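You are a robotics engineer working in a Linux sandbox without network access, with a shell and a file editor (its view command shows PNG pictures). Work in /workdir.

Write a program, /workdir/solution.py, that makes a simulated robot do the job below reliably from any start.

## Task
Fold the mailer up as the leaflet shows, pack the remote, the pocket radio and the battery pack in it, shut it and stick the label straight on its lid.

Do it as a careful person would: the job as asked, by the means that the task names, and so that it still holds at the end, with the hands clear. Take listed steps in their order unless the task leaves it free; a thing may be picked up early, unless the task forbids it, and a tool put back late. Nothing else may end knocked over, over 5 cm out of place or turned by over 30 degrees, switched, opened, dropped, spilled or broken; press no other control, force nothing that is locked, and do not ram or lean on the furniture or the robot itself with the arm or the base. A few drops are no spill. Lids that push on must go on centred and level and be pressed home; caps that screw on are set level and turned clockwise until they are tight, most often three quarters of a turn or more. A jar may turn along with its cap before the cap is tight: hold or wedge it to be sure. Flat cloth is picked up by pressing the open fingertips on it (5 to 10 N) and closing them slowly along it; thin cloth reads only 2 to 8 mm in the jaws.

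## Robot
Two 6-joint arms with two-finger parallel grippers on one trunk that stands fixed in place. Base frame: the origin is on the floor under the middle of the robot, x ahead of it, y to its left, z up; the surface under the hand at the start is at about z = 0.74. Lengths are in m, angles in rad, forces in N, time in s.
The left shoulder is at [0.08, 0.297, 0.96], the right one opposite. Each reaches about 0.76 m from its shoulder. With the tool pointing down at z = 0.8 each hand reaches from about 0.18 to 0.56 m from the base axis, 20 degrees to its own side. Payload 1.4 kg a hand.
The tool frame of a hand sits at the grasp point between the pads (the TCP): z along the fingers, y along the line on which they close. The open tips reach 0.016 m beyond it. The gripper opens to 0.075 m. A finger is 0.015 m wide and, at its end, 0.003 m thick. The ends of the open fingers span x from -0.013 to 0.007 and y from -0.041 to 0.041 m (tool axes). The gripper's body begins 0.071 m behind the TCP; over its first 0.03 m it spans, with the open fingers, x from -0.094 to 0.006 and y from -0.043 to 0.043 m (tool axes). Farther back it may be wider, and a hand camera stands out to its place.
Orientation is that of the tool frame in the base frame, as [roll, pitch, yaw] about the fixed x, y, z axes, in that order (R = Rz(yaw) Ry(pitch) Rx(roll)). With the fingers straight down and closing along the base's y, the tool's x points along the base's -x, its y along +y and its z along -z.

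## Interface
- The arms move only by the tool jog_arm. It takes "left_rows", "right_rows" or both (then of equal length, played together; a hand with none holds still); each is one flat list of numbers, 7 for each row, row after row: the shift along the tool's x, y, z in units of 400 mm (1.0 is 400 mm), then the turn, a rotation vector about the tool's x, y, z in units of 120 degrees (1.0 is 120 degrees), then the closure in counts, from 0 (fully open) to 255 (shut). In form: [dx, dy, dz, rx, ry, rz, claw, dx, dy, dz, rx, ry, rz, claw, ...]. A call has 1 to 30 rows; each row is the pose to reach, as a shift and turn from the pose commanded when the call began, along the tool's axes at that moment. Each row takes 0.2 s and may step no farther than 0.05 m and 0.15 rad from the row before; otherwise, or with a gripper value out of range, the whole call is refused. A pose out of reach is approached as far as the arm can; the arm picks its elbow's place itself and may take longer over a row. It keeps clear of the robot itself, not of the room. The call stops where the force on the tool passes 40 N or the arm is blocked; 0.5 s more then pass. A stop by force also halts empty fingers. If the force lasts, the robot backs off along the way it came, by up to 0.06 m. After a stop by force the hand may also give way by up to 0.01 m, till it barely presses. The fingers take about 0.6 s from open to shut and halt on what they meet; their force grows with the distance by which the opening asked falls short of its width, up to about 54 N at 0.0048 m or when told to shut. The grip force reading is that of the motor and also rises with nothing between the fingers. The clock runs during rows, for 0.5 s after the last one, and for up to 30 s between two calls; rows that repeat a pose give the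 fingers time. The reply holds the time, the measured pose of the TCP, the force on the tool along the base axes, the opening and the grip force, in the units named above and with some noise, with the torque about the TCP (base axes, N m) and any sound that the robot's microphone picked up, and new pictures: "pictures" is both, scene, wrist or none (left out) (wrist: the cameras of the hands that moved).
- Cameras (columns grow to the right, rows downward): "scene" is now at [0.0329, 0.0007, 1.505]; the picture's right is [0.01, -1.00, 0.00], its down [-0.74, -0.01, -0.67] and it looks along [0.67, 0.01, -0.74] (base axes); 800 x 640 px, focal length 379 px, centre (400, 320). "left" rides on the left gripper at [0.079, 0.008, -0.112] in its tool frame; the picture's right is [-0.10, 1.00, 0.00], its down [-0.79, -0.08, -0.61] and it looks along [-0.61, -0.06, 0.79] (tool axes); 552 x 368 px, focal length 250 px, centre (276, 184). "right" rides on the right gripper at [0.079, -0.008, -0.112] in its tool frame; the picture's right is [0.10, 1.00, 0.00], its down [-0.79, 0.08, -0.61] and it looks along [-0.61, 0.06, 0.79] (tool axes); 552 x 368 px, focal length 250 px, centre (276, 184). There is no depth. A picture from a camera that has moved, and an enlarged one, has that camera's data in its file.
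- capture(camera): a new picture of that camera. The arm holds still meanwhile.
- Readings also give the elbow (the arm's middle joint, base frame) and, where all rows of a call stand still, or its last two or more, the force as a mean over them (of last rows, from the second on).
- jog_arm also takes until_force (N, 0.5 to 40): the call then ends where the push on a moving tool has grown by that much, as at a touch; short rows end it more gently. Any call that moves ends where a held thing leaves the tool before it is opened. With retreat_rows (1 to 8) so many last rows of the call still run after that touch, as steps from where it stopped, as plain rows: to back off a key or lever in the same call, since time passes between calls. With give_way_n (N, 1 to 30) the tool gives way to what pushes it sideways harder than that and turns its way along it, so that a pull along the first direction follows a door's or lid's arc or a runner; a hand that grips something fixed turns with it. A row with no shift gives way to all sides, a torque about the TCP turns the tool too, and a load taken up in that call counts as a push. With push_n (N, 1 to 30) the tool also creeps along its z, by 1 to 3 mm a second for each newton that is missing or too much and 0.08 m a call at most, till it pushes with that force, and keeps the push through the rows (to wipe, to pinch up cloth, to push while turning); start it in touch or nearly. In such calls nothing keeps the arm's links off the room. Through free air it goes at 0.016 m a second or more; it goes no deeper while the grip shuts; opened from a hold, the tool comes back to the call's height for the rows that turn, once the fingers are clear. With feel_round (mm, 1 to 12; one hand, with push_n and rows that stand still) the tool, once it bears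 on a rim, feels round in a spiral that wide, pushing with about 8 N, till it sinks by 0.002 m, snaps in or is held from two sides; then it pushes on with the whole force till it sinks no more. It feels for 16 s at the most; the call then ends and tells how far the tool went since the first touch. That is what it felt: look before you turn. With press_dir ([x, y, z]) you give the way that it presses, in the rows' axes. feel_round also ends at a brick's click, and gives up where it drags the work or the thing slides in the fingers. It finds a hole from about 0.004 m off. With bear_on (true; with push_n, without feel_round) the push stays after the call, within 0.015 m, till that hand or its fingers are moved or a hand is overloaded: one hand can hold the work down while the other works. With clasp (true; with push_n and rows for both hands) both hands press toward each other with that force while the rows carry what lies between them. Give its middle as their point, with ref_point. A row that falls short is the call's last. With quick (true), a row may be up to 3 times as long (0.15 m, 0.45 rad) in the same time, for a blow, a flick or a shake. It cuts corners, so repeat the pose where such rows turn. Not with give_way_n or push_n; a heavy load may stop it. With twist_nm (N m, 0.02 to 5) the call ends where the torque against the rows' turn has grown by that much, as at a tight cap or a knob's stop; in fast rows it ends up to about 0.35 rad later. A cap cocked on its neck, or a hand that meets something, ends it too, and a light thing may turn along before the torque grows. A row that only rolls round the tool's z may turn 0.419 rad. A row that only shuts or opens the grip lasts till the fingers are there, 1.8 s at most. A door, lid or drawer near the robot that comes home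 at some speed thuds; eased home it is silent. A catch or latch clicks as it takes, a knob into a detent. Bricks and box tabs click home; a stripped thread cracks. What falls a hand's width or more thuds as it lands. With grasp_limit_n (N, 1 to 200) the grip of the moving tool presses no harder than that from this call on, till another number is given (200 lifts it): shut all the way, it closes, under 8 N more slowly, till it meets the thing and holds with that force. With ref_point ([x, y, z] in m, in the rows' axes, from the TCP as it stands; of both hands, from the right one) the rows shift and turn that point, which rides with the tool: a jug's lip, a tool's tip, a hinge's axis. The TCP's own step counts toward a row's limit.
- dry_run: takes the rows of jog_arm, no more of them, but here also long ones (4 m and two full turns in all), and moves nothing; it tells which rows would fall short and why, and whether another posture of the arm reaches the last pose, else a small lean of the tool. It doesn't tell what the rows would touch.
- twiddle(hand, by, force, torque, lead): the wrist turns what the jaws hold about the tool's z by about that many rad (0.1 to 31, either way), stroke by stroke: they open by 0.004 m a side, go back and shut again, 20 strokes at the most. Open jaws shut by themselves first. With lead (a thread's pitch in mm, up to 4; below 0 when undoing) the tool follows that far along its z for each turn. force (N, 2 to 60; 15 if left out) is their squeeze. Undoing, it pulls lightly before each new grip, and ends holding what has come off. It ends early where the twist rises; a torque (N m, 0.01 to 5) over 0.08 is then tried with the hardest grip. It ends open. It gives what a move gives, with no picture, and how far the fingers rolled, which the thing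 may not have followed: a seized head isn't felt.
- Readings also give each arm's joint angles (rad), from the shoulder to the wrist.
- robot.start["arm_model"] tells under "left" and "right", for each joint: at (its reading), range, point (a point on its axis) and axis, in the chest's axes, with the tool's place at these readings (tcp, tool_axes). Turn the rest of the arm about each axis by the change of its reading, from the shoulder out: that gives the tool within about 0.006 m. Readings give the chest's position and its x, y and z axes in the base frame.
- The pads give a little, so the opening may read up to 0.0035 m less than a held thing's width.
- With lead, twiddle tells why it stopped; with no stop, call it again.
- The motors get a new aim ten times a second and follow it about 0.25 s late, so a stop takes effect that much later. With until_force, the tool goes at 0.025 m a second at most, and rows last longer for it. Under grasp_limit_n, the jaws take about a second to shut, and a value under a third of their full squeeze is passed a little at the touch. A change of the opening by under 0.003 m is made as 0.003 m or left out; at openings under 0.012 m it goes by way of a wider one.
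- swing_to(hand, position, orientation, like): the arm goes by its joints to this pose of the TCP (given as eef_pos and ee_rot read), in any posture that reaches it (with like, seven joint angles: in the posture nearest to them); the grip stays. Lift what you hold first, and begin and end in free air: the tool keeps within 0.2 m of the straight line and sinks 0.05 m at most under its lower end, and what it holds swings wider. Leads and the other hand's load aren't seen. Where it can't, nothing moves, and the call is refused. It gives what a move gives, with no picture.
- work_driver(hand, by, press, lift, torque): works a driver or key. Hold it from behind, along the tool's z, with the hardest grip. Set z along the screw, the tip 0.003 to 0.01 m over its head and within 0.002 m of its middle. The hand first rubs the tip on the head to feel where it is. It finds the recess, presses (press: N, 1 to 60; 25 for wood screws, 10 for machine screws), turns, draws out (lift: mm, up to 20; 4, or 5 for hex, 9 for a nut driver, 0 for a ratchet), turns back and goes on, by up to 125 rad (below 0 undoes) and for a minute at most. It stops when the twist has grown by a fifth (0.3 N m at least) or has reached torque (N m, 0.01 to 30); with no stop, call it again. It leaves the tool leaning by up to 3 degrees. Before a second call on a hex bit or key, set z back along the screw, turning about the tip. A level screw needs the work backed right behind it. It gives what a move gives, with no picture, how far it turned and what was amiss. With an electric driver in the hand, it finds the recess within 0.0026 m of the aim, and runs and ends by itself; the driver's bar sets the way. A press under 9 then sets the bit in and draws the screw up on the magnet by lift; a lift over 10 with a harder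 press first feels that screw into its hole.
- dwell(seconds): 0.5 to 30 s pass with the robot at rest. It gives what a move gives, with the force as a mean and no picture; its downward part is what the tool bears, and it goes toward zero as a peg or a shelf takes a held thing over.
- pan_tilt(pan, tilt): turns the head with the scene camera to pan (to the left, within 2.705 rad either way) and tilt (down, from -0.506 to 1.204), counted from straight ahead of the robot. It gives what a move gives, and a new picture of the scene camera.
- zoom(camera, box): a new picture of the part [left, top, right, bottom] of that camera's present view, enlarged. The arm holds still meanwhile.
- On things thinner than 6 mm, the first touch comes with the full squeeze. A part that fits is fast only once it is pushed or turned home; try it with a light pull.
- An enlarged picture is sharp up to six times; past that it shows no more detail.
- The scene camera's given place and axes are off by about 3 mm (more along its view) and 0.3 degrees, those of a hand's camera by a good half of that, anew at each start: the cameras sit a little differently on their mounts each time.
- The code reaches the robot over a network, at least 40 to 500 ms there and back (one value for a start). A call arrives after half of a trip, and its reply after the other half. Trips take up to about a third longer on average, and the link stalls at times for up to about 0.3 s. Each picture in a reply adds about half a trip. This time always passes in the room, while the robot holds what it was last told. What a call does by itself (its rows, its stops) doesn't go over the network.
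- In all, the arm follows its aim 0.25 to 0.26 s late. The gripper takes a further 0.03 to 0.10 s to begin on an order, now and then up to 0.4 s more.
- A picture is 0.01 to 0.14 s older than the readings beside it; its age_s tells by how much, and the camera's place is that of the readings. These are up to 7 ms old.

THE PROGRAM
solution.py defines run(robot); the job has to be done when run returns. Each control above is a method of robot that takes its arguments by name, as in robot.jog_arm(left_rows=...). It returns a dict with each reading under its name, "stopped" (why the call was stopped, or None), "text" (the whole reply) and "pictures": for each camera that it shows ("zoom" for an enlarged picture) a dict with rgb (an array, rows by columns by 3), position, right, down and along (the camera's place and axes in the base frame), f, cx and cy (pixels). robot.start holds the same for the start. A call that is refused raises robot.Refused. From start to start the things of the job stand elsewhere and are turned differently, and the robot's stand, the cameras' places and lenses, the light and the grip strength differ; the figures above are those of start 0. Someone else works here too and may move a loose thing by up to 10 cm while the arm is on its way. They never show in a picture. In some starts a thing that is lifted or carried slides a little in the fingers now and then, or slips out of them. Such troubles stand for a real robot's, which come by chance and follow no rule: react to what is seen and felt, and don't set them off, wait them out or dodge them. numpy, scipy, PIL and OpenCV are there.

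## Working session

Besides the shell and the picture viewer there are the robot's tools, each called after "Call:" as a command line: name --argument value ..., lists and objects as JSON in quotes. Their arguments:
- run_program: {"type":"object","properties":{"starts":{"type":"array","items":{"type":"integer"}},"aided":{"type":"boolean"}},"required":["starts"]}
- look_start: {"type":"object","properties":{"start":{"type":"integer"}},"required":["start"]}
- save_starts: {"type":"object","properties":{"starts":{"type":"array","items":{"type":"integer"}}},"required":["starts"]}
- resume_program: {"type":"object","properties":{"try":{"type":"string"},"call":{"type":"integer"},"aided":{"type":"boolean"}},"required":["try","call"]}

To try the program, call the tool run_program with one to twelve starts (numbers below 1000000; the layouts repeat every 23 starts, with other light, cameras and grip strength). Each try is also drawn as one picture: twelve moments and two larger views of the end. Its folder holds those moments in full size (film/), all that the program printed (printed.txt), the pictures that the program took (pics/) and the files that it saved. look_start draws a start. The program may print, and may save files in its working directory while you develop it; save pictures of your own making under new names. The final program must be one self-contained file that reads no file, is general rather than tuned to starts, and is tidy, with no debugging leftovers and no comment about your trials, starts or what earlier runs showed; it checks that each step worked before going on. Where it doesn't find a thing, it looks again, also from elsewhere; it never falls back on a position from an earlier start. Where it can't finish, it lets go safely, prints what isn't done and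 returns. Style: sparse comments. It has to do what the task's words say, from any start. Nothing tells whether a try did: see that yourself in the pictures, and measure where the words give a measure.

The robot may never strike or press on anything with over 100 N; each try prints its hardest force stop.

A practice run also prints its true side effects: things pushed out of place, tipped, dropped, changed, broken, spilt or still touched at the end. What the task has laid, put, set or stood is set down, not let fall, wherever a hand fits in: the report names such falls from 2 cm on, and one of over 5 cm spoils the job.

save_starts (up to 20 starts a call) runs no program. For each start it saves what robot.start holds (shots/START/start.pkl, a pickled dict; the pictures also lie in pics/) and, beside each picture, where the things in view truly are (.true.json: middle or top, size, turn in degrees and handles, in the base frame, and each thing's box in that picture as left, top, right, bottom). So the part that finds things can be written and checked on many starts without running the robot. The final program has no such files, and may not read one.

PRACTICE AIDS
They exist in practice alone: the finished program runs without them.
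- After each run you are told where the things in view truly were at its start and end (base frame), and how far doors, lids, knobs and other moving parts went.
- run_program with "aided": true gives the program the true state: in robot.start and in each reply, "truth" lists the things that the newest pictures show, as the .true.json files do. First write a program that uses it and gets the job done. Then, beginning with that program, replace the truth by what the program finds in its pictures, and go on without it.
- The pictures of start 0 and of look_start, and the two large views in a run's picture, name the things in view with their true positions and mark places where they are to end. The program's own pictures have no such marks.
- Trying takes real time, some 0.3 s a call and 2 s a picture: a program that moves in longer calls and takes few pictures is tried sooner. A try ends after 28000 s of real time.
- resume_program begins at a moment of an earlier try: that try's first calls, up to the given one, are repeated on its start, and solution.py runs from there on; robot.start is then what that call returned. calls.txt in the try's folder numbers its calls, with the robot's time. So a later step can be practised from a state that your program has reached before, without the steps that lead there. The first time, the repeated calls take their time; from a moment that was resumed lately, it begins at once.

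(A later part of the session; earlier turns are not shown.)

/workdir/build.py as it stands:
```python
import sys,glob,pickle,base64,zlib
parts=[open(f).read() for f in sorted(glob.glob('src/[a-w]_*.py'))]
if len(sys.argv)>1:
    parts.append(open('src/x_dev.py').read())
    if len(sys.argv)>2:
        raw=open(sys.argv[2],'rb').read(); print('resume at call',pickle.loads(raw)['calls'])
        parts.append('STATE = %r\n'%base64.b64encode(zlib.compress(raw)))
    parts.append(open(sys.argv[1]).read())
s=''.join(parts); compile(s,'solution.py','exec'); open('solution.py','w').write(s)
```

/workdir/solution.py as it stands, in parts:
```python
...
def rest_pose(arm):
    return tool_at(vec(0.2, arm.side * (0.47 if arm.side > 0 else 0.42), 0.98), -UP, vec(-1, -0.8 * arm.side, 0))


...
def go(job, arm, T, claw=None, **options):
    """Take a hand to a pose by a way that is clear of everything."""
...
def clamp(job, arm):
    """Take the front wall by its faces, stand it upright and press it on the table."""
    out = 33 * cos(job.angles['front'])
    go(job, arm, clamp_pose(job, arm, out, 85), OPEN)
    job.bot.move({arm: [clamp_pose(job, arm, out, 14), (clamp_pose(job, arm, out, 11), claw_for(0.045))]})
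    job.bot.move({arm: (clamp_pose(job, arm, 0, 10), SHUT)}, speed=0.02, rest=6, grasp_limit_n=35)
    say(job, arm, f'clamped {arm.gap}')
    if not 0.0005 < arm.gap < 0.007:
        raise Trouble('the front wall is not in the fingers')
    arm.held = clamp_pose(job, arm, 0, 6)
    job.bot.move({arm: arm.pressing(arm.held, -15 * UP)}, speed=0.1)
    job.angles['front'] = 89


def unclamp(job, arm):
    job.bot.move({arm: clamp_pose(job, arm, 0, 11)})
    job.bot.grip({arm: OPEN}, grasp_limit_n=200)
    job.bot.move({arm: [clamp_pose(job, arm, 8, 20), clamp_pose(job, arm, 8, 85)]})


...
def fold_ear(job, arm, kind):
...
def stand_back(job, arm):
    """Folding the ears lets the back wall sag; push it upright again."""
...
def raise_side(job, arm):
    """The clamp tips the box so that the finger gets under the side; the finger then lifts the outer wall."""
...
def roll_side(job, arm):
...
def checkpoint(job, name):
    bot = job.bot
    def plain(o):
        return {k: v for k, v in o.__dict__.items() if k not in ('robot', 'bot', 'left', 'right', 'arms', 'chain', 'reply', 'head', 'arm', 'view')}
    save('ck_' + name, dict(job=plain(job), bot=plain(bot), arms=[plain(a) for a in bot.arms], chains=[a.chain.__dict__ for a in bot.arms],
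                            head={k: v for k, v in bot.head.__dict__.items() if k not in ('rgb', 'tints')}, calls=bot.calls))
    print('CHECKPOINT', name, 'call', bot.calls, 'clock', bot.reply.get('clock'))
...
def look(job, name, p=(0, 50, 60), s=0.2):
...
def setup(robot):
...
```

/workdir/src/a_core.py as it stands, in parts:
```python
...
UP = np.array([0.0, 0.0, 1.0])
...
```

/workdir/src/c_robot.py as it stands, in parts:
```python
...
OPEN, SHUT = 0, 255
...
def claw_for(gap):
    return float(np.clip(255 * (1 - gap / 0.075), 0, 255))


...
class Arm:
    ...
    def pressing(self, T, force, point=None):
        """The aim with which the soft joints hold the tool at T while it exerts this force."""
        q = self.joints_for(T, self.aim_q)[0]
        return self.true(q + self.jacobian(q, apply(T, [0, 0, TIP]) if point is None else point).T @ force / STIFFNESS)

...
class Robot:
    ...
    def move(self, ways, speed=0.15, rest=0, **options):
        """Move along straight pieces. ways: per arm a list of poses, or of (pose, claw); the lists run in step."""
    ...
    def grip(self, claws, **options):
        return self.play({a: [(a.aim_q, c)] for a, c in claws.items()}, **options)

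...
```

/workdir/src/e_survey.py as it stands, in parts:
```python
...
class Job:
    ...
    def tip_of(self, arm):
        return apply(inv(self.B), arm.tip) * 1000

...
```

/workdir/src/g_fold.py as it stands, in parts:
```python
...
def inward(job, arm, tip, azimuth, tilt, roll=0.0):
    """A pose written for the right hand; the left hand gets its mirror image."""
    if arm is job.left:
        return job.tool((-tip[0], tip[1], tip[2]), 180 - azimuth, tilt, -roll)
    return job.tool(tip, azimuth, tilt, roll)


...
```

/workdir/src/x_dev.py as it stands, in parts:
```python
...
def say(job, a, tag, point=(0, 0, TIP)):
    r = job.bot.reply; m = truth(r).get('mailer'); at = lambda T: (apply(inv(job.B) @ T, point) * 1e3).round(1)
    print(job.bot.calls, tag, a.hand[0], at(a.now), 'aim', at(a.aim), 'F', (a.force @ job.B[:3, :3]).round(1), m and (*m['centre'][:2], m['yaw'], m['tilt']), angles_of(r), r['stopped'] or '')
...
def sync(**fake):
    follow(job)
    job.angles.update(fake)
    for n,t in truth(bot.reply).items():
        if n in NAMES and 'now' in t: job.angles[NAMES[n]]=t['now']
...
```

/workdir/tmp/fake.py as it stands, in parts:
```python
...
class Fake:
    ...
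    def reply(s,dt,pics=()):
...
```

Call:
resume_program --try "029_start5" --call 33 --aided true

```text
start 5: the program ran to its end; ended at 215 s after 55 calls; force stops 0; side effects: none; picture: runs/033_start5/film.png
truly, at the start (base frame, m): mailer middle [0.365, -0.052, 0.741], turned -82.0 degrees; remote middle [0.586, 0.256, 0.748], turned 99.0 degrees; mailer inside top [0.369, -0.051, 0.743], turned -82.0 degrees; pocket radio middle [0.322, 0.414, 0.749], turned 83.0 degrees; battery pack middle [0.488, 0.218, 0.748], turned -44.0 degrees; label middle [0.594, -0.294, 0.815], turned -107.0 degrees; mailer front wall middle [0.27, -0.065, 0.741], turned to 0.0 degrees (shut 90.0, open 0.0); mailer right front ear middle [0.289, -0.192, 0.741], turned to -0.0 degrees (shut 90.0, open 0.0); mailer right outer wall middle [0.384, -0.186, 0.741], turned to 0.0 degrees (shut 90.0, open 0.0); mailer back wall middle [0.461, -0.038, 0.741], turned to -0.0 degrees (shut 90.0, open 0.0); mailer right wall top middle [0.389, -0.222, 0.741], turned to 0.0 degrees (shut 90.0, open 0.0); mailer left front ear middle [0.253, 0.062, 0.741], turned to -0.0 degrees (shut 90.0, open 0.0); mailer left outer wall middle [0.346, 0.083, 0.741], turned to 0.0 degrees (shut 90.0, open 0.0); mailer right back ear middle [0.477, -0.166, 0.741], turned to 0.0 degrees (shut 90.0, open 0.0); mailer right inner wall middle [0.394, -0.257, 0.741], turned to 0.0 degrees (shut 90.0, open 0.0); mailer left wall top middle [0.341, 0.119, 0.741], turned to 0.0 degrees (shut 90.0, open 0.0)
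truly, at the end (base frame, m): mailer middle [0.411, -0.045, 0.741], turned -95.0 degrees; remote middle [0.586, 0.256, 0.748], turned 99.0 degrees; mailer inside top [0.415, -0.045, 0.743], turned -95.0 degrees; pocket radio middle [0.322, 0.414, 0.749], turned 83.0 degrees; battery pack middle [0.49, 0.219, 0.748], turned -41.0 degrees; label middle [0.594, -0.294, 0.815], turned -107.0 degrees; mailer front wall middle [0.339, -0.038, 0.773], turned to 74.1 degrees (shut 90.0, open 0.0); mailer right outer wall middle [0.399, -0.18, 0.742], turned to 0.1 degrees (shut 90.0, open 0.0); mailer right back ear middle [0.472, -0.179, 0.772], turned to -7.1 degrees (shut 90.0, open 0.0); mailer right front ear middle [0.328, -0.166, 0.772], turned to 0.4 degrees (shut 90.0, open 0.0); mailer back wall middle [0.481, -0.051, 0.774], turned to 80.6 degrees (shut 90.0, open 0.0); mailer right wall top middle [0.396, -0.216, 0.742], turned to -0.4 degrees (shut 90.0, open 0.0); mailer left front ear middle [0.351, 0.09, 0.772], turned to 0.4 degrees (shut 90.0, open 0.0); mailer right lid wing middle [0.485, -0.168, 0.868], turned to -0.7 degrees (shut 90.0, open 0.0); mailer right inner wall middle [0.392, -0.251, 0.742], turned to 0.4 degrees (shut 90.0, open 0.0); mailer lid middle [0.495, -0.052, 0.867], turned to 0.6 degrees (shut 90.0, open 0.0)
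truly, parts that move: mailer front wall turns from 90 (shut) to 0 (open) degrees: 0 at the start, 0 to 129.1 on the way, 74.1 at the end; mailer right front ear turns from 90 (shut) to 0 (open) degrees: -0 at the start, -0 to 0.8 on the way, 0.4 at the end; mailer right outer wall turns from 90 (shut) to 0 (open) degrees: 0 at the start, 0 to 1.1 on the way, 0.1 at the end; mailer back wall turns from 90 (shut) to 0 (open) degrees: -0 at the start, -1.1 to 144.8 on the way, 80.6 at the end; mailer right wall top turns from 90 (shut) to 0 (open) degrees: 0 at the start, -0.4 to 0 on the way, -0.4 at the end; mailer left front ear turns from 90 (shut) to 0 (open) degrees: -0 at the start, -0 to 0.9 on the way, 0.4 at the end; mailer left outer wall turns from 90 (shut) to 0 (open) degrees: 0 at the start, 0 to 0.2 on the way, 0 at the end; mailer right back ear turns from 90 (shut) to 0 (open) degrees: 0 at the start, -19.8 to 0 on the way, -7.1 at the end
 11} 
54 under l [-99.7 220.1  41.2] aim [-102.5  219.7   37.9] F [ 0.2 -3.2  0.8] (0.398, -0.042, -87.0, 4) {'wingL': 3, 'front': 18} 
  choose a place to hold the mailer right [0, 25, 140, 45, -60] room 15 slack 0.71
56 hold r [-1.6 17.6  1.6] aim [ 50.8 -57.3 -69.6] F [ 3.9 -3.6 18.7] (0.397, -0.042, -87.0, 0) {'wingL': 8, 'back': 6, 'front': 18, 'lid': 2} 
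57 lifted l [-99.5  24.5 171.7] aim [-95.2  16.1 173.6] F [-0.3  6.5 -1.6] (0.397, -0.042, -87.0, 0) {'back': 94, 'wingL': 17, 'front': 18, 'lid': 7} 
61 LOOK 1 back {'back': 45, 'wingL': 10, 'front': 18}
CHECKPOINT back1 call 61 clock None
  choose the lid left [0, -40] room -1 slack 0.14
  choose a place to hold the mailer right [205, 10, 180, 35, 0] room 21 slack 0.36
64 hold r [206.9   6.5   4.4] aim [220.8 -25.2 -29.5] F [ 1.2  0.1 18.8] (0.397, -0.042, -87.0, 0) {'wingL': 10} 
65 135 l [-35.8  10.   71.5] aim [-40.    3.9  64.3] F [-1.2 -0.1  0.2] (0.397, -0.043, -87.0, 0) {'lid': 6, 'wingL': 10, 'back': 136, 'bearR': -2, 'front': 18} 
66 pressed l [-39.8  -4.3  53.7] aim [-51.3 -30.3  28.9] F [-3.1 -2.3  7.3] (0.397, -0.043, -87.0, 0) {'lid': 14, 'back': 140, 'wingL': 10, 'bearR': -7, 'bearL': -7, 'front': 18} 
67 held l [-39.5  -7.2  50.5] aim [-51.3 -30.3  28.9] F [-1.5  2.7  4.9] (0.397, -0.043, -87.0, 0) {'lid': 10, 'back': 145, 'wingL': 10, 'bearR': -20, 'bearL': -20, 'front': 18} 
70 LOOK 2 back {'wingL': 10, 'bearR': -7, 'bearL': -7, 'back': 84}
CHECKPOINT back2 call 70 clock None
  choose the front wall left [20, 35, 0] room 11 slack 0.74
  choose a place to hold the mailer right [70, -30, 160, 35, 60] room -7 slack 0.85
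73 hold r [ 71.9 -36.7   2.3] aim [103.  -68.9 -35.6] F [ 2.5  0.9 17.3] (0.397, -0.043, -87.0, 0) {'front': 18, 'bearR': -7, 'back': 84} 
75 front 95 l [-31.8 -20.5  64.4] aim [-29.8   4.7  76.6] F [-4.1 -7.3  0.5] (0.408, -0.046, -94.0, 0) {'front': 82, 'bearR': -7, 'back': 81, 'wingL': 10} 
79 LOOK 3 front {'front': 45, 'bearR': -7, 'back': 81}
  choose the front wall left [20, 35, 0] room 11 slack 0.78
  choose a place to hold the mailer right [70, 10, 160, 45, 30] room -6 slack 0.83
82 hold r [72.3  4.8  3.9] aim [108.6 -40.6 -46.1] F [ 1.6 -2.  21. ] (0.409, -0.046, -94.0, 0) {'front': 45, 'bearR': -7, 'back': 81} 
84 front 140 l [-29.4   8.8  55.5] aim [-31.   19.8  40.4] F [ -5.6 -10.    6.8] (0.411, -0.045, -95.0, 0) {'front': 129, 'back': 81, 'bearR': -7, 'bearL': -7} 
88 LOOK 4 front {'front': 74, 'bearR': -7, 'back': 81}
CHECKPOINT walls call 88 clock None
```

```bash
cd /workdir; head -24 runs/033_start5/printed.txt | cut -c1-220
```

```text
37 down [  32.433  -139.4729    0.085 ] r [  28.3 -102.4    6.9] aim [  28.8 -102.2    4.8] F [-0.5  0.   6.1] (0.384, -0.041, -89.0, 0) {} 
38 touch [  40.4903 -130.534    -0.2857] r [ 36.3 -93.4   6.4] aim [ 46.4 -84.1   5.2] F [-1.2 -3.1  3.5] (0.384, -0.041, -89.0, 0) {} 
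39 touch [  47.7234 -117.1024    0.0035] r [ 43.6 -80.1   7.5] aim [ 51.3 -78.8   5.3] F [ 1.5 -1.8  5. ] (0.396, -0.042, -87.0, 0) {} 
40 pressed [  47.3211 -134.6608   -1.8219] r [ 42.7 -97.3   1.3] aim [  78.9 -145.4  -26.7] F [ 0.7  2.5 20.4] (0.398, -0.042, -87.0, 0) {} 
41 squeezed 0.0675 [  46.8462 -132.3777   -1.3168] r [ 41.9 -98.5   1.8] aim [  78.9 -145.6  -26.7] F [ 0.7 -1.8 20.1] (0.397, -0.042, -87.0, 0) {} 
42 lifted 0.0602 18.4 [  48.3917 -120.732    20.7533] r [ 43.2 -91.3  13.6] aim [  66.1 -110.5  -16.4] F [ 0.  -2.8 19.3] (0.398, -0.042, -87.0, 0) {'front': 20} 
43 lifted 0.0602 17.5 [  47.887  -113.8744   33.7781] r [ 42.7 -86.7  20.2] aim [ 59.7 -88.4 -18.1] F [ 0.6 -3.3 18.9] (0.398, -0.042, -87.0, 0) {'front': 33} 
44 lifted 0.0599 15.5 [  48.1914 -104.2652   45.1543] r [ 42.9 -81.   25.9] aim [ 55.5 -69.4 -27.7] F [-0.9 -3.8 17.9] (0.398, -0.042, -87.0, 0) {'front': 46} 
45 waited 0.0597 r [ 42.7 -81.1  26. ] aim [ 55.5 -69.4 -27.7] F [-2.4 -0.9 17.5] (0.398, -0.042, -87.0, 0) {'front': 46} 
49 LOOK 0 front {'front': 22}
CHECKPOINT creased call 49 clock None
  choose the lid left [20, 0.4] room 0 slack 0.57
52 seesaw r [  30.5 -114.9    2.2] aim [  31.9 -117.7   -4.4] F [-0.  -0.4  6.4] (0.397, -0.042, -87.0, 11) {'front': 11} 
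54 under l [-99.7 220.1  41.2] aim [-102.5  219.7   37.9] F [ 0.2 -3.2  0.8] (0.398, -0.042, -87.0, 4) {'wingL': 3, 'front': 18} 
  choose a place to hold the mailer right [0, 25, 140, 45, -60] room 15 slack 0.71
56 hold r [-1.6 17.6  1.6] aim [ 50.8 -57.3 -69.6] F [ 3.9 -3.6 18.7] (0.397, -0.042, -87.0, 0) {'wingL': 8, 'back': 6, 'front': 18, 'lid': 2} 
57 lifted l [-99.5  24.5 171.7] aim [-95.2  16.1 173.6] F [-0.3  6.5 -1.6] (0.397, -0.042, -87.0, 0) {'back': 94, 'wingL': 17, 'front': 18, 'lid': 7} 
61 LOOK 1 back {'back': 45, 'wingL': 10, 'front': 18}
CHECKPOINT back1 call 61 clock None
  choose the lid left [0, -40] room -1 slack 0.14
  choose a place to hold the mailer right [205, 10, 180, 35, 0] room 21 slack 0.36
64 hold r [206.9   6.5   4.4] aim [220.8 -25.2 -29.5] F [ 1.2  0.1 18.8] (0.397, -0.042, -87.0, 0) {'wingL': 10} 
65 135 l [-35.8  10.   71.5] aim [-40.    3.9  64.3] F [-1.2 -0.1  0.2] (0.397, -0.043, -87.0, 0) {'lid': 6, 'wingL': 10, 'back': 136, 'bearR': -2, 'front': 18} 
66 pressed l [-39.8  -4.3  53.7] aim [-51.3 -30.3  28.9] F [-3.1 -2.3  7.3] (0.397, -0.043, -87.0, 0) {'lid': 14, 'back': 140, 'wingL': 10, 'bearR': -7, 'bearL': -7, 'front': 18} 
```

View /workdir/runs/033_start5/sheet.png

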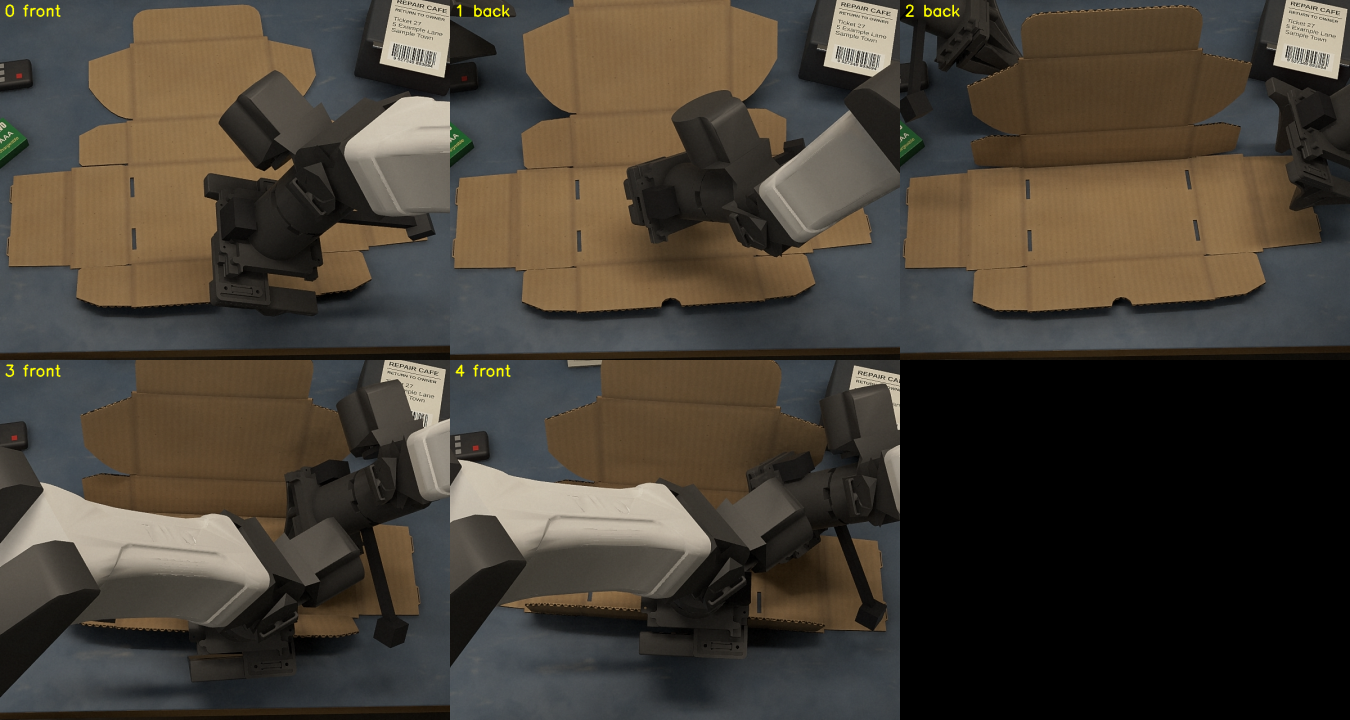

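```bash
cd /workdir; cat > tmp/e28.py <<'E'
def run(robot):
    setup(robot)
    go(job,R,rest_pose(R))
    clamp(job,L)
    for k in ('fear','bear'): fold_ear(job,R,k)
    go(job,R,rest_pose(R)); unclamp(job,L); go(job,L,rest_pose(L)); job.look(); checkpoint(job,'earsR')
    clamp(job,R)
    for k in ('fear','bear'): fold_ear(job,L,k)
    checkpoint(job,'earsL')
    stand_back(job,L); checkpoint(job,'stood')
    raise_side(job,L); checkpoint(job,'outerL')
    roll_side(job,L); checkpoint(job,'sideL')
E
python3 build.py tmp/e28.py runs/033_start5/ck_walls.pkl; sed -i "s/if not 0.0005 < arm.gap < 0.007:/if not -1 < arm.gap < 0.007:/" solution.py; python3 tmp/fake.py 2>&1 | grep -E "<<<|FAKE|Error|Trouble|choose|sim time|go |line"|cut -c1-150; python3 build.py tmp/e28.py runs/033_start5/ck_walls.pkl
```

```text
resume at call 88
  choose an ear right [25, 0, 45, 135] room 8 slack 0.31
  choose an ear right [10, -20, 55, 0] room -3 slack 0.24
  choose an ear left [40, 0, 45, 135] room 8 slack 0.29
  choose an ear left [-5, -35, 63, 90] room -0 slack 0.44
  choose the lid left [165, 40, 90, 75] room -4 slack 0.24
sim time 138.89999999999998
resume at call 88
```

Call:
resume_program --try "033_start5" --call 88 --aided true

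```text
start 5: the program ran to its end; ended at 364 s after 60 calls; force stops 0; side effects: parcel front is still touched; picture: runs/034_start5/film.png
truly, at the start (base frame, m): mailer middle [0.365, -0.052, 0.741], turned -82.0 degrees; remote middle [0.586, 0.256, 0.748], turned 99.0 degrees; mailer inside top [0.369, -0.051, 0.743], turned -82.0 degrees; pocket radio middle [0.322, 0.414, 0.749], turned 83.0 degrees; battery pack middle [0.488, 0.218, 0.748], turned -44.0 degrees; label middle [0.594, -0.294, 0.815], turned -107.0 degrees; mailer front wall middle [0.27, -0.065, 0.741], turned to 0.0 degrees (shut 90.0, open 0.0); mailer right front ear middle [0.289, -0.192, 0.741], turned to -0.0 degrees (shut 90.0, open 0.0); mailer right outer wall middle [0.384, -0.186, 0.741], turned to 0.0 degrees (shut 90.0, open 0.0); mailer back wall middle [0.461, -0.038, 0.741], turned to -0.0 degrees (shut 90.0, open 0.0); mailer right wall top middle [0.389, -0.222, 0.741], turned to 0.0 degrees (shut 90.0, open 0.0); mailer left front ear middle [0.253, 0.062, 0.741], turned to -0.0 degrees (shut 90.0, open 0.0); mailer left outer wall middle [0.346, 0.083, 0.741], turned to 0.0 degrees (shut 90.0, open 0.0); mailer right back ear middle [0.477, -0.166, 0.741], turned to 0.0 degrees (shut 90.0, open 0.0); mailer right inner wall middle [0.394, -0.257, 0.741], turned to 0.0 degrees (shut 90.0, open 0.0); mailer left wall top middle [0.341, 0.119, 0.741], turned to 0.0 degrees (shut 90.0, open 0.0)
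truly, at the end (base frame, m): mailer middle [0.422, -0.048, 0.742], turned -94.0 degrees; remote middle [0.586, 0.256, 0.748], turned 99.0 degrees; pocket radio middle [0.322, 0.414, 0.749], turned 83.0 degrees; battery pack middle [0.487, 0.222, 0.748], turned -36.0 degrees; label middle [0.594, -0.294, 0.815], turned -107.0 degrees; mailer front wall middle [0.358, -0.044, 0.774], turned to 89.3 degrees (shut 90.0, open 0.0); mailer left inner wall middle [0.429, 0.072, 0.817], turned to 61.1 degrees (shut 90.0, open 0.0); mailer left wall top middle [0.431, 0.097, 0.795], turned to 32.0 degrees (shut 90.0, open 0.0); mailer right front ear middle [0.38, -0.147, 0.773], turned to 87.7 degrees (shut 90.0, open 0.0); mailer left front ear middle [0.393, 0.054, 0.773], turned to 89.4 degrees (shut 90.0, open 0.0); mailer left outer wall middle [0.43, 0.076, 0.767], turned to 50.4 degrees (shut 90.0, open 0.0); mailer left back ear middle [0.472, 0.052, 0.779], turned to 83.9 degrees (shut 90.0, open 0.0); mailer left lid wing middle [0.524, 0.062, 0.866], turned to 6.6 degrees (shut 90.0, open 0.0); mailer right outer wall middle [0.413, -0.184, 0.742], turned to 0.7 degrees (shut 90.0, open 0.0); mailer back wall middle [0.494, -0.052, 0.773], turned to 75.8 degrees (shut 90.0, open 0.0); mailer lid middle [0.519, -0.054, 0.865], turned to -1.7 degrees (shut 90.0, open 0.0)
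truly, parts that move: mailer front wall turns from 90 (shut) to 0 (open) degrees: 0 at the start, 0 to 129.1 on the way, 89.3 at the end; mailer right front ear turns from 90 (shut) to 0 (open) degrees: -0 at the start, -0 to 153.9 on the way, 87.7 at the end; mailer right outer wall turns from 90 (shut) to 0 (open) degrees: 0 at the start, 0 to 5.1 on the way, 0.7 at the end; mailer back wall turns from 90 (shut) to 0 (open) degrees: -0 at the start, -1.1 to 144.8 on the way, 75.8 at the end; mailer right wall top turns from 90 (shut) to 0 (open) degrees: 0 at the start, -0.4 to 0.1 on the way, 0.1 at the end; mailer left front ear turns from 90 (shut) to 0 (open) degrees: -0 at the start, -0 to 152.9 on the way, 89.4 at the end; mailer left outer wall turns from 90 (shut) to 0 (open) degrees: 0 at the start, 0 to 90.4 on the way, 50.4 at the end; mailer right back ear turns from 90 (shut) to 0 (open) degrees: 0 at the start, -19.8 to 128.8 on the way, 74.5 at the end
 1.  -0.6] (0.422, -0.048, -94.0, 0) {'innerL': 5, 'front': 89, 'topL': 10, 'fearR': 88, 'outerL': 90, 'fearL': 90, 'wingL': 10, 'bearL': 91, 'bearR': 74, 'back': 76} 
136 roll 35 l [-76.5  -2.3 104.6] aim [-70.4  -3.7 101.3] F [-0.3  5.9  1.5] (0.422, -0.048, -94.0, 0) {'innerL': 12, 'front': 89, 'topL': 18, 'fearR': 88, 'outerL': 90, 'fearL': 90, 'bearL': 91, 'wingL': 10, 'bearR': 74} 
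137 roll 55 l [-72.4  -2.1  94.6] aim [-74.2  -3.3  84.9] F [0.3 3.4 2.8] (0.422, -0.048, -94.0, 0) {'innerL': 14, 'front': 89, 'topL': 37, 'outerL': 90, 'fearR': 88, 'fearL': 90, 'bearL': 93, 'wingL': 10, 'bearR': 74} 
138 roll 75 l [-85.7  -0.9  79.7] aim [-93.3  -2.3  70.4] F [-4.  -7.6  1.6] (0.422, -0.048, -94.0, 0) {'front': 89, 'innerL': 14, 'topL': 64, 'outerL': 86, 'fearL': 89, 'bearL': 91, 'fearR': 88, 'wingL': 10, 'back': 76, 'bearR': 74} 
139 LOOK 6 roll 75 {'front': 89, 'innerL': 14, 'topL': 64, 'outerL': 86, 'fearL': 89, 'bearL': 91, 'fearR': 88, 'wingL': 10, 'back': 76, 'bearR': 74}
140 roll 95 l [-90.3   0.2  70.7] aim [-104.2   -1.8   57.6] F [-1.5 -3.6  3.1] (0.422, -0.048, -94.0, 0) {'topL': 60, 'front': 89, 'innerL': 33, 'outerL': 86, 'fearL': 89, 'bearL': 90, 'fearR': 88, 'wingL': 10, 'back': 76, 'bearR': 74} 
141 roll 120 l [-89.3   1.1  60.9] aim [-108.4   -1.6   45.5] F [ 2.  -0.9  4.8] (0.422, -0.048, -94.0, 0) {'topL': 50, 'innerL': 58, 'front': 89, 'outerL': 86, 'fearL': 89, 'bearL': 88, 'fearR': 88, 'wingL': 10, 'back': 76, 'bearR': 74} 
142 LOOK 7 roll 120 {'topL': 49, 'innerL': 60, 'front': 89, 'outerL': 86, 'fearL': 89, 'bearL': 88, 'fearR': 88, 'wingL': 10, 'back': 76, 'bearR': 74}
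143 roll 140 l [-84.1   1.3  57.7] aim [-98.2  -0.4  41.8] F [ 0.9 -0.3  5.3] (0.422, -0.048, -94.0, 0) {'topL': 46, 'innerL': 70, 'front': 89, 'outerL': 87, 'fearL': 89, 'bearL': 89, 'fearR': 88, 'wingL': 10, 'back': 76, 'bearR': 74} 
CHECKPOINT straddleL call 143 clock 357.0
144 squeezed 0.0213 l [-89.2   1.4  52.3] aim [-100.   -0.   22.] F [ 3.5  6.3 11.2] (0.422, -0.048, -94.0, 0) {'topL': 29, 'innerL': 111, 'front': 89, 'outerL': 89, 'fearL': 90, 'bearL': 89, 'fearR': 88, 'wingL': 10, 'back': 77, 'bearR': 74} 
145 LOOK 8 squeezed {'topL': 29, 'innerL': 112, 'front': 89, 'outerL': 89, 'fearL': 90, 'bearL': 89, 'fearR': 88, 'wingL': 10, 'back': 77, 'bearR': 74}
148 LOOK 9 outerL topL innerL back {'front': 89, 'innerL': 61, 'topL': 32, 'fearR': 88, 'fearL': 89, 'outerL': 50, 'bearL': 84, 'wingL': 7, 'bearR': 74, 'back': 76}
CHECKPOINT sideL call 148 clock None
```

```bash
cd /workdir; grep -v "^13[6-9]\|^14" runs/034_start5/printed.txt | cut -c1-290
```

```text
92 clamped 0.0022 l [-18.  -62.   10.5] aim [-20. -64.  10.] F [-0.5 -0.9  0. ] (0.413, -0.046, -95.0, 0) {'front': 89, 'back': 79, 'bearL': -7, 'wingL': 10} 
  choose an ear right [25, 0, 45, 135] room 8 slack 0.31
95 fearR r [ 64.2 -38.3  28.6] aim [ 63.4 -43.4  28.6] F [-0.3 -3.2  1.5] (0.413, -0.046, -95.0, 0) {'fearR': 154, 'front': 89, 'bearR': -7, 'back': 79} 
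98 LOOK 0 fearR {'front': 89, 'fearR': 90, 'bearR': -7, 'back': 79}
  choose an ear right [10, -50, 55, 45] room -1 slack 0.51
100 bearR r [66.9 42.8 33. ] aim [63.5 46.2 39.5] F [1.8 0.1 2.5] (0.419, -0.041, -92.0, 0) {'bearR': 128, 'front': 89, 'fearR': 90, 'back': 73} 
103 LOOK 1 bearR {'front': 89, 'bearR': 75, 'fearR': 88, 'back': 73}
109 LOOK 2  {'fearR': 88, 'bearR': 75}
CHECKPOINT earsR call 109 clock None
112 clamped 0.0022 r [ 19.5 -63.6   9.2] aim [ 20. -64.  10.] F [ 0.6 -0.6  3.3] (0.42, -0.042, -92.0, 0) {'front': 90, 'fearR': 88, 'bearR': 75, 'back': 73} 
  choose an ear left [25, 0, 45, 135] room 8 slack 0.55
115 fearL l [-64.3 -38.7  29.1] aim [-62.4 -43.6  28.2] F [-0.6 -5.2  2.7] (0.42, -0.042, -92.0, 0) {'fearL': 152, 'front': 90, 'fearR': 88, 'bearL': -7, 'back': 73, 'bearR': 74} 
118 LOOK 3 fearL {'front': 90, 'fearL': 89, 'fearR': 88, 'bearL': -7, 'bearR': 74, 'back': 73}
  choose an ear left [-5, -20, 45, 135] room -1 slack 0.53
120 bearL l [-66.1  45.   36.7] aim [-65.5  49.3  38.4] F [-1.5 -2.8  1.8] (0.42, -0.042, -92.0, 0) {'bearL': 143, 'front': 90, 'fearR': 88, 'fearL': 89, 'back': 69, 'wingL': 10, 'bearR': 74} 
123 LOOK 4 bearL {'front': 90, 'bearL': 84, 'fearR': 88, 'fearL': 89, 'wingL': 10, 'bearR': 74, 'back': 69}
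CHECKPOINT earsL call 123 clock None
  choose the lid left [165, 60, 90, 75] room -8 slack 0.53
125 back upright l [-78.2  50.  148.8] aim [-75.   38.3 147.8] F [ 1.5  9.  -1.8] (0.42, -0.041, -92.0, 3) {'front': 92, 'wingL': 14, 'fearR': 88, 'lid': 8, 'flap': -2, 'bearL': 84, 'bearR': 74, 'back': 92, 'fearL': 89} 
127 LOOK 5 back {'front': 90, 'fearR': 88, 'wingL': 11, 'fearL': 89, 'bearR': 74, 'back': 85, 'bearL': 84}
CHECKPOINT stood call 127 clock None
129 tilted r [ 25.4 -64.9  30. ] aim [ 22.4 -65.   32.3] F [-3.8  4.2 -3.8] (0.419, -0.046, -92.0, 8) {'front': 85, 'fearR': 88, 'fearL': 89, 'outerR': 5, 'bearR': 74, 'back': 83, 'bearL': 84} 
131 under l [-209.9   -1.3    9.9] aim [-210.   -0.   10.] F [-1.7  0.6 -0.5] (0.421, -0.046, -92.0, 0) {'innerL': 5, 'front': 90, 'topL': 5, 'fearR': 88, 'outerL': 9, 'fearL': 89, 'bearR': 74, 'bearL': 84, 'back': 82} 
132 plough l [-142.8    0.9   28.2] aim [-136.6   -1.3   27.1] F [-3.7  0.7 -0.7] (0.42, -0.047, -93.0, 0) {'topL': 9, 'front': 90, 'outerL': 35, 'innerL': 6, 'fearL': 89, 'bearL': 84, 'fearR': 88, 'wingL': 11, 'bearR': 74, 'back': 82} 
133 outer up l [-101.6    0.2   56.8] aim [-84.8  -4.1  61. ] F [-3.9  4.7 -0.4] (0.421, -0.048, -93.0, 0) {'topL': 5, 'front': 90, 'outerL': 87, 'innerL': 2, 'fearL': 89, 'bearL': 89, 'fearR': 88, 'wingL': 14, 'bearR': 74, 'back': 80} 
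CHECKPOINT outerL call 133 clock 345.4
134 roll 5 l [-95.1  -2.4  83.9] aim [-88.4  -4.   90.1] F [-1.5 -0.  -4.5] (0.422, -0.048, -94.0, 0) {'innerL': 2, 'front': 89, 'topL': 8, 'outerL': 90, 'fearL': 90, 'bearL': 91, 'fearR': 88, 'wingL': 10, 'bearR': 74, 'back': 76} 
135 roll 10 l [-86.2  -2.5 112.1] aim [-83.1  -4.1 113. ] F [-0.9  1.  -0.6] (0.422, -0.048, -94.0, 0) {'innerL': 5, 'front': 89, 'topL': 10, 'fearR': 88, 'outerL': 90, 'fearL': 90, 'wingL': 10, 'bearL': 91, 'bearR': 74, 'back': 76} 
CHECKPOINT straddleL call 143 clock 357.0
CHECKPOINT sideL call 148 clock None
```

View /workdir/runs/034_start5/sheet.png

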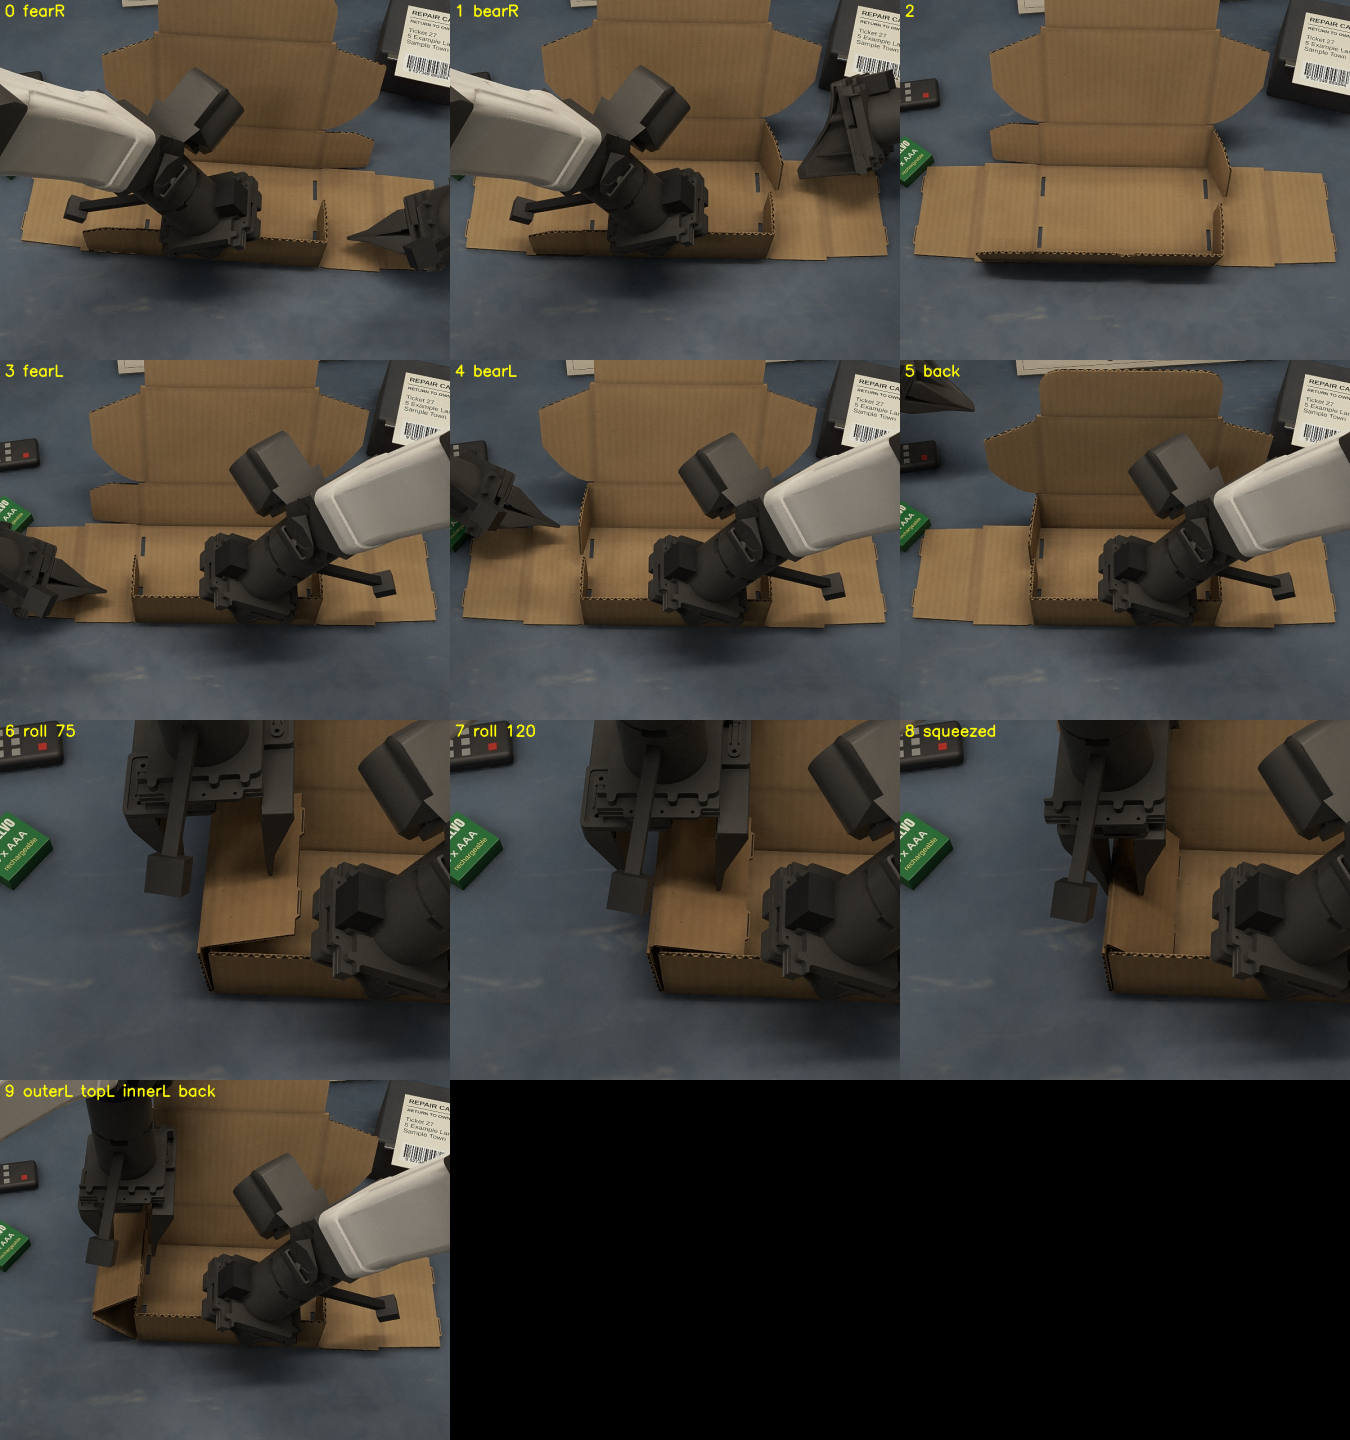

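```bash
cd /workdir; cat > tmp/e29.py <<'E'
def run(robot):
    setup(robot)
    arm=L
    for force,gap in ((9,0.042),(12,0.040),(15,0.037),(18,0.034),(21,0.032),(24,0.03)):
        z=job.tip_of(arm)[2]
        bot.move({arm:(arm.pressing(inward(job,arm,(105-500*gap,0,max(20,z-12)),180,0,90),-force*UP),claw_for(gap))},speed=0.05)
        say(job,arm,f'down {force} {arm.gap}')
        if job.tip_of(arm)[2]<26: break
    look(job,'down',(-80,0,50),0.12)
    z=job.tip_of(arm)[2]
    bot.move({arm:(arm.pressing(inward(job,arm,(100,0,z),180,0,90),-8*UP),SHUT)},speed=0.03,rest=5)
    say(job,arm,f'squeezed {arm.gap}'); print(bot.reply['text'][-300:])
    look(job,'squeezed',(-80,0,50),0.12)
    bot.move({arm:arm.pressing(inward(job,arm,(100,0,z),180,0,90),-20*UP)},speed=0.03,rest=2)
    say(job,arm,f'pressed {arm.gap}')
    bot.move({arm:inward(job,arm,(100,0,z),180,0,90)},speed=0.05)
    bot.grip({arm: claw_for(0.04)})
    say(job,arm,f'open {arm.gap}')
    bot.move({arm: inward(job, arm, (100, 0, 100), 180, 0, 90)})
    say(job,arm,f'up {arm.gap}')
    look(job,'up',(-80,0,50),0.12); sync(); checkpoint(job,'sideL')
E
python3 build.py tmp/e29.py runs/034_start5/ck_straddleL.pkl; python3 tmp/fake.py 2>&1 | grep -E "<<<|FAKE|Error|Trouble|choose|sim time|go |line"|cut -c1-150
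```

```text
resume at call 143
sim time 12.6
```

Call:
resume_program --try "034_start5" --call 143 --aided true

```text
start 5: the program ran to its end; ended at 377 s after 14 calls; force stops 0; side effects: parcel front is still touched; picture: runs/035_start5/film.png
truly, at the start (base frame, m): mailer middle [0.365, -0.052, 0.741], turned -82.0 degrees; remote middle [0.586, 0.256, 0.748], turned 99.0 degrees; mailer inside top [0.369, -0.051, 0.743], turned -82.0 degrees; pocket radio middle [0.322, 0.414, 0.749], turned 83.0 degrees; battery pack middle [0.488, 0.218, 0.748], turned -44.0 degrees; label middle [0.594, -0.294, 0.815], turned -107.0 degrees; mailer front wall middle [0.27, -0.065, 0.741], turned to 0.0 degrees (shut 90.0, open 0.0); mailer right front ear middle [0.289, -0.192, 0.741], turned to -0.0 degrees (shut 90.0, open 0.0); mailer right outer wall middle [0.384, -0.186, 0.741], turned to 0.0 degrees (shut 90.0, open 0.0); mailer back wall middle [0.461, -0.038, 0.741], turned to -0.0 degrees (shut 90.0, open 0.0); mailer right wall top middle [0.389, -0.222, 0.741], turned to 0.0 degrees (shut 90.0, open 0.0); mailer left front ear middle [0.253, 0.062, 0.741], turned to -0.0 degrees (shut 90.0, open 0.0); mailer left outer wall middle [0.346, 0.083, 0.741], turned to 0.0 degrees (shut 90.0, open 0.0); mailer right back ear middle [0.477, -0.166, 0.741], turned to 0.0 degrees (shut 90.0, open 0.0); mailer right inner wall middle [0.394, -0.257, 0.741], turned to 0.0 degrees (shut 90.0, open 0.0); mailer left wall top middle [0.341, 0.119, 0.741], turned to 0.0 degrees (shut 90.0, open 0.0)
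truly, at the end (base frame, m): mailer middle [0.425, -0.047, 0.742], turned -94.0 degrees; remote middle [0.586, 0.256, 0.748], turned 99.0 degrees; mailer inside top [0.429, -0.048, 0.744], turned -94.0 degrees; pocket radio middle [0.322, 0.414, 0.749], turned 83.0 degrees; battery pack middle [0.487, 0.222, 0.748], turned -36.0 degrees; label middle [0.594, -0.294, 0.815], turned -107.0 degrees; mailer front wall middle [0.361, -0.043, 0.775], turned to 88.2 degrees (shut 90.0, open 0.0); mailer left inner wall middle [0.434, 0.067, 0.813], turned to 72.4 degrees (shut 90.0, open 0.0); mailer left wall top middle [0.436, 0.096, 0.797], turned to 32.1 degrees (shut 90.0, open 0.0); mailer right front ear middle [0.382, -0.146, 0.775], turned to 87.7 degrees (shut 90.0, open 0.0); mailer left front ear middle [0.396, 0.055, 0.775], turned to 89.4 degrees (shut 90.0, open 0.0); mailer left outer wall middle [0.434, 0.076, 0.768], turned to 51.6 degrees (shut 90.0, open 0.0); mailer left back ear middle [0.474, 0.052, 0.778], turned to 83.9 degrees (shut 90.0, open 0.0); mailer left lid wing middle [0.528, 0.062, 0.866], turned to 5.6 degrees (shut 90.0, open 0.0); mailer right outer wall middle [0.416, -0.183, 0.742], turned to 0.5 degrees (shut 90.0, open 0.0); mailer back wall middle [0.495, -0.052, 0.774], turned to 79.7 degrees (shut 90.0, open 0.0)
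truly, parts that move: mailer front wall turns from 90 (shut) to 0 (open) degrees: 0 at the start, 0 to 92.1 on the way, 88.2 at the end; mailer right front ear turns from 90 (shut) to 0 (open) degrees: -0 at the start, -0 to 153.9 on the way, 87.7 at the end; mailer right outer wall turns from 90 (shut) to 0 (open) degrees: 0 at the start, 0 to 5.1 on the way, 0.5 at the end; mailer back wall turns from 90 (shut) to 0 (open) degrees: -0 at the start, -0 to 92.1 on the way, 79.7 at the end; mailer right wall top turns from 90 (shut) to 0 (open) degrees: 0 at the start, -0.4 to 0.1 on the way, 0.1 at the end; mailer left front ear turns from 90 (shut) to 0 (open) degrees: -0 at the start, -0 to 152.9 on the way, 89.4 at the end; mailer left outer wall turns from 90 (shut) to 0 (open) degrees: 0 at the start, 0 to 90.5 on the way, 51.6 at the end; mailer right back ear turns from 90 (shut) to 0 (open) degrees: 0 at the start, -7.1 to 128.8 on the way, 74.4 at the end
ngL': 2} 
  ! 148 jog_arm ['stopped in row 2 (left hand): the held thing left the tool; the commanded pose is now the measured one']
148 down 21 0.0324 l [-89.   -3.9  31.3] aim [-89.   -3.9  31.3] F [-2.8 -6.2  2.9] (0.422, -0.048, -94.0, 0) {'innerL': 110, 'outerL': 89, 'topL': 38, 'front': 89, 'fearL': 90, 'bearL': 89, 'fearR': 88, 'back': 79} stopped in row 2 (left hand): the held thing left the tool; the commanded pose is now the measured one
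  ! 149 jog_arm ['stopped in row 3 (left hand): the held thing left the tool; the commanded pose is now the measured one']
149 down 24 0.0305 l [-90.7  -2.6  31.4] aim [-90.7  -2.6  31.4] F [ 1.2  2.  -0.3] (0.423, -0.048, -94.0, 0) {'innerL': 111, 'outerL': 89, 'topL': 40, 'front': 89, 'fearL': 90, 'bearL': 89, 'fearR': 88, 'back': 79} stopped in row 3 (left hand): the held thing left the tool; the commanded pose is now the measured one
150 LOOK 0 down {'innerL': 111, 'outerL': 89, 'topL': 40, 'front': 89, 'fearL': 90, 'bearL': 89, 'fearR': 88, 'back': 79}
151 squeezed 0.0143 l [-99.   -0.4  30.2] aim [-106.7   -5.3    7.5] F [-0.9 -4.4  9.2] (0.423, -0.048, -94.0, 0) {'innerL': 118, 'outerL': 90, 'topL': 52, 'front': 89, 'fearL': 90, 'bearL': 90, 'fearR': 88, 'back': 81} 
nt angles: [0.6, 0.527, 0.0, 2.121, 0.127, 1.199, -0.888]
right_elbow: [0.1862, -0.2139, 1.1881]
left joints allow a turn about the tool's z of: [2.618, -1.571]
chest position: [-0.0004, 0.0, 0.96]
chest axes: [[1.0, 0.0, 0.0003], [0.0, 1.0, 0.0], [-0.0003, 0.0, 1.0]]
head pan, tilt: [-0.014, 1.061]
152 LOOK 1 squeezed {'innerL': 121, 'outerL': 90, 'topL': 53, 'front': 89, 'fearL': 90, 'bearL': 90, 'fearR': 88, 'back': 81}
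153 pressed 0.0081 l [-102.3   -0.9   29.2] aim [-117.9  -15.5  -27.5] F [ 0.5 -3.6 18.7] (0.424, -0.048, -94.0, 0) {'innerL': 123, 'outerL': 90, 'topL': 57, 'front': 89, 'fearL': 90, 'bearL': 90, 'fearR': 88, 'back': 82} 
155 open 0.0402 l [-98.3  -1.2  32.8] aim [-100.    -0.    31.4] F [-1.1 -2.9  0.5] (0.425, -0.048, -94.0, 1) {'innerL': 108, 'outerL': 89, 'topL': 45, 'front': 88, 'fearL': 90, 'bearL': 89, 'fearR': 88, 'back': 81} 
156 up 0.0402 l [-100.4   -0.9   97.2] aim [-100.   -0.  100.] F [ 0.7  3.8 -0.9] (0.425, -0.047, -94.0, 1) {'front': 88, 'innerL': 72, 'topL': 32, 'fearR': 88, 'fearL': 89, 'outerL': 52, 'bearL': 84, 'wingL': 6, 'bearR': 74} 
157 LOOK 2 up {'front': 88, 'innerL': 72, 'topL': 32, 'fearR': 88, 'fearL': 89, 'outerL': 52, 'bearL': 84, 'wingL': 6, 'bearR': 74}
CHECKPOINT sideL call 157 clock None
```

```bash
cd /workdir; head -8 runs/035_start5/printed.txt | cut -c1-290; cat runs/035_start5/calls.txt | tail -14 | cut -c1-200
```

```text
144 down 9 0.0424 l [-83.9  -3.3  42.2] aim [-91.7  -5.1  17.8] F [-3.1 -4.5  7.1] (0.422, -0.048, -94.0, 0) {'innerL': 93, 'topL': 38, 'front': 89, 'outerL': 89, 'fearL': 90, 'bearL': 90, 'fearR': 88, 'back': 76, 'wingL': 6} 
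145 down 12 0.0389 l [-86.7  -3.2  38. ] aim [-96.   -8.3  -6.7] F [-3.4 -6.1 13.5] (0.422, -0.048, -94.0, 0) {'innerL': 101, 'topL': 35, 'outerL': 90, 'front': 89, 'fearL': 90, 'bearL': 91, 'fearR': 88, 'back': 77, 'wingL': 5} 
146 down 15 0.0373 l [-87.8  -2.8  34.6] aim [-100.5  -11.2  -19.6] F [-0.5 -2.3 17.8] (0.422, -0.048, -94.0, 0) {'innerL': 106, 'topL': 34, 'outerL': 90, 'front': 89, 'fearL': 90, 'bearL': 90, 'fearR': 88, 'back': 78, 'wingL': 3} 
147 down 18 0.0348 l [-89.7  -2.7  32.8] aim [-105.2  -14.3  -31.7] F [-0.8 -1.  20.8] (0.422, -0.048, -94.0, 0) {'innerL': 109, 'outerL': 89, 'topL': 35, 'front': 89, 'fearL': 90, 'bearL': 89, 'fearR': 88, 'back': 78, 'wingL': 2} 
  ! 148 jog_arm ['stopped in row 2 (left hand): the held thing left the tool; the commanded pose is now the measured one']
148 down 21 0.0324 l [-89.   -3.9  31.3] aim [-89.   -3.9  31.3] F [-2.8 -6.2  2.9] (0.422, -0.048, -94.0, 0) {'innerL': 110, 'outerL': 89, 'topL': 38, 'front': 89, 'fearL': 90, 'bearL': 89, 'fearR': 88, 'back': 79} stopped in row 2 (left hand): the held thing left the tool; the commanded 
  ! 149 jog_arm ['stopped in row 3 (left hand): the held thing left the tool; the commanded pose is now the measured one']
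149 down 24 0.0305 l [-90.7  -2.6  31.4] aim [-90.7  -2.6  31.4] F [ 1.2  2.  -0.3] (0.423, -0.048, -94.0, 0) {'innerL': 111, 'outerL': 89, 'topL': 40, 'front': 89, 'fearL': 90, 'bearL': 89, 'fearR': 88, 'back': 79} stopped in row 3 (left hand): the held thing left the tool; the commanded 
144 358.2 s jog_arm
145 359.6 s jog_arm
146 361.1 s jog_arm
147 362.2 s jog_arm
148 364.4 s jog_arm
149 365.9 s jog_arm
150 366.1 s zoom
151 368.9 s jog_arm
152 369.1 s zoom
153 371.8 s jog_arm
154 373.8 s jog_arm
155 374.9 s jog_arm
156 376.3 s jog_arm
157 376.4 s zoom
```

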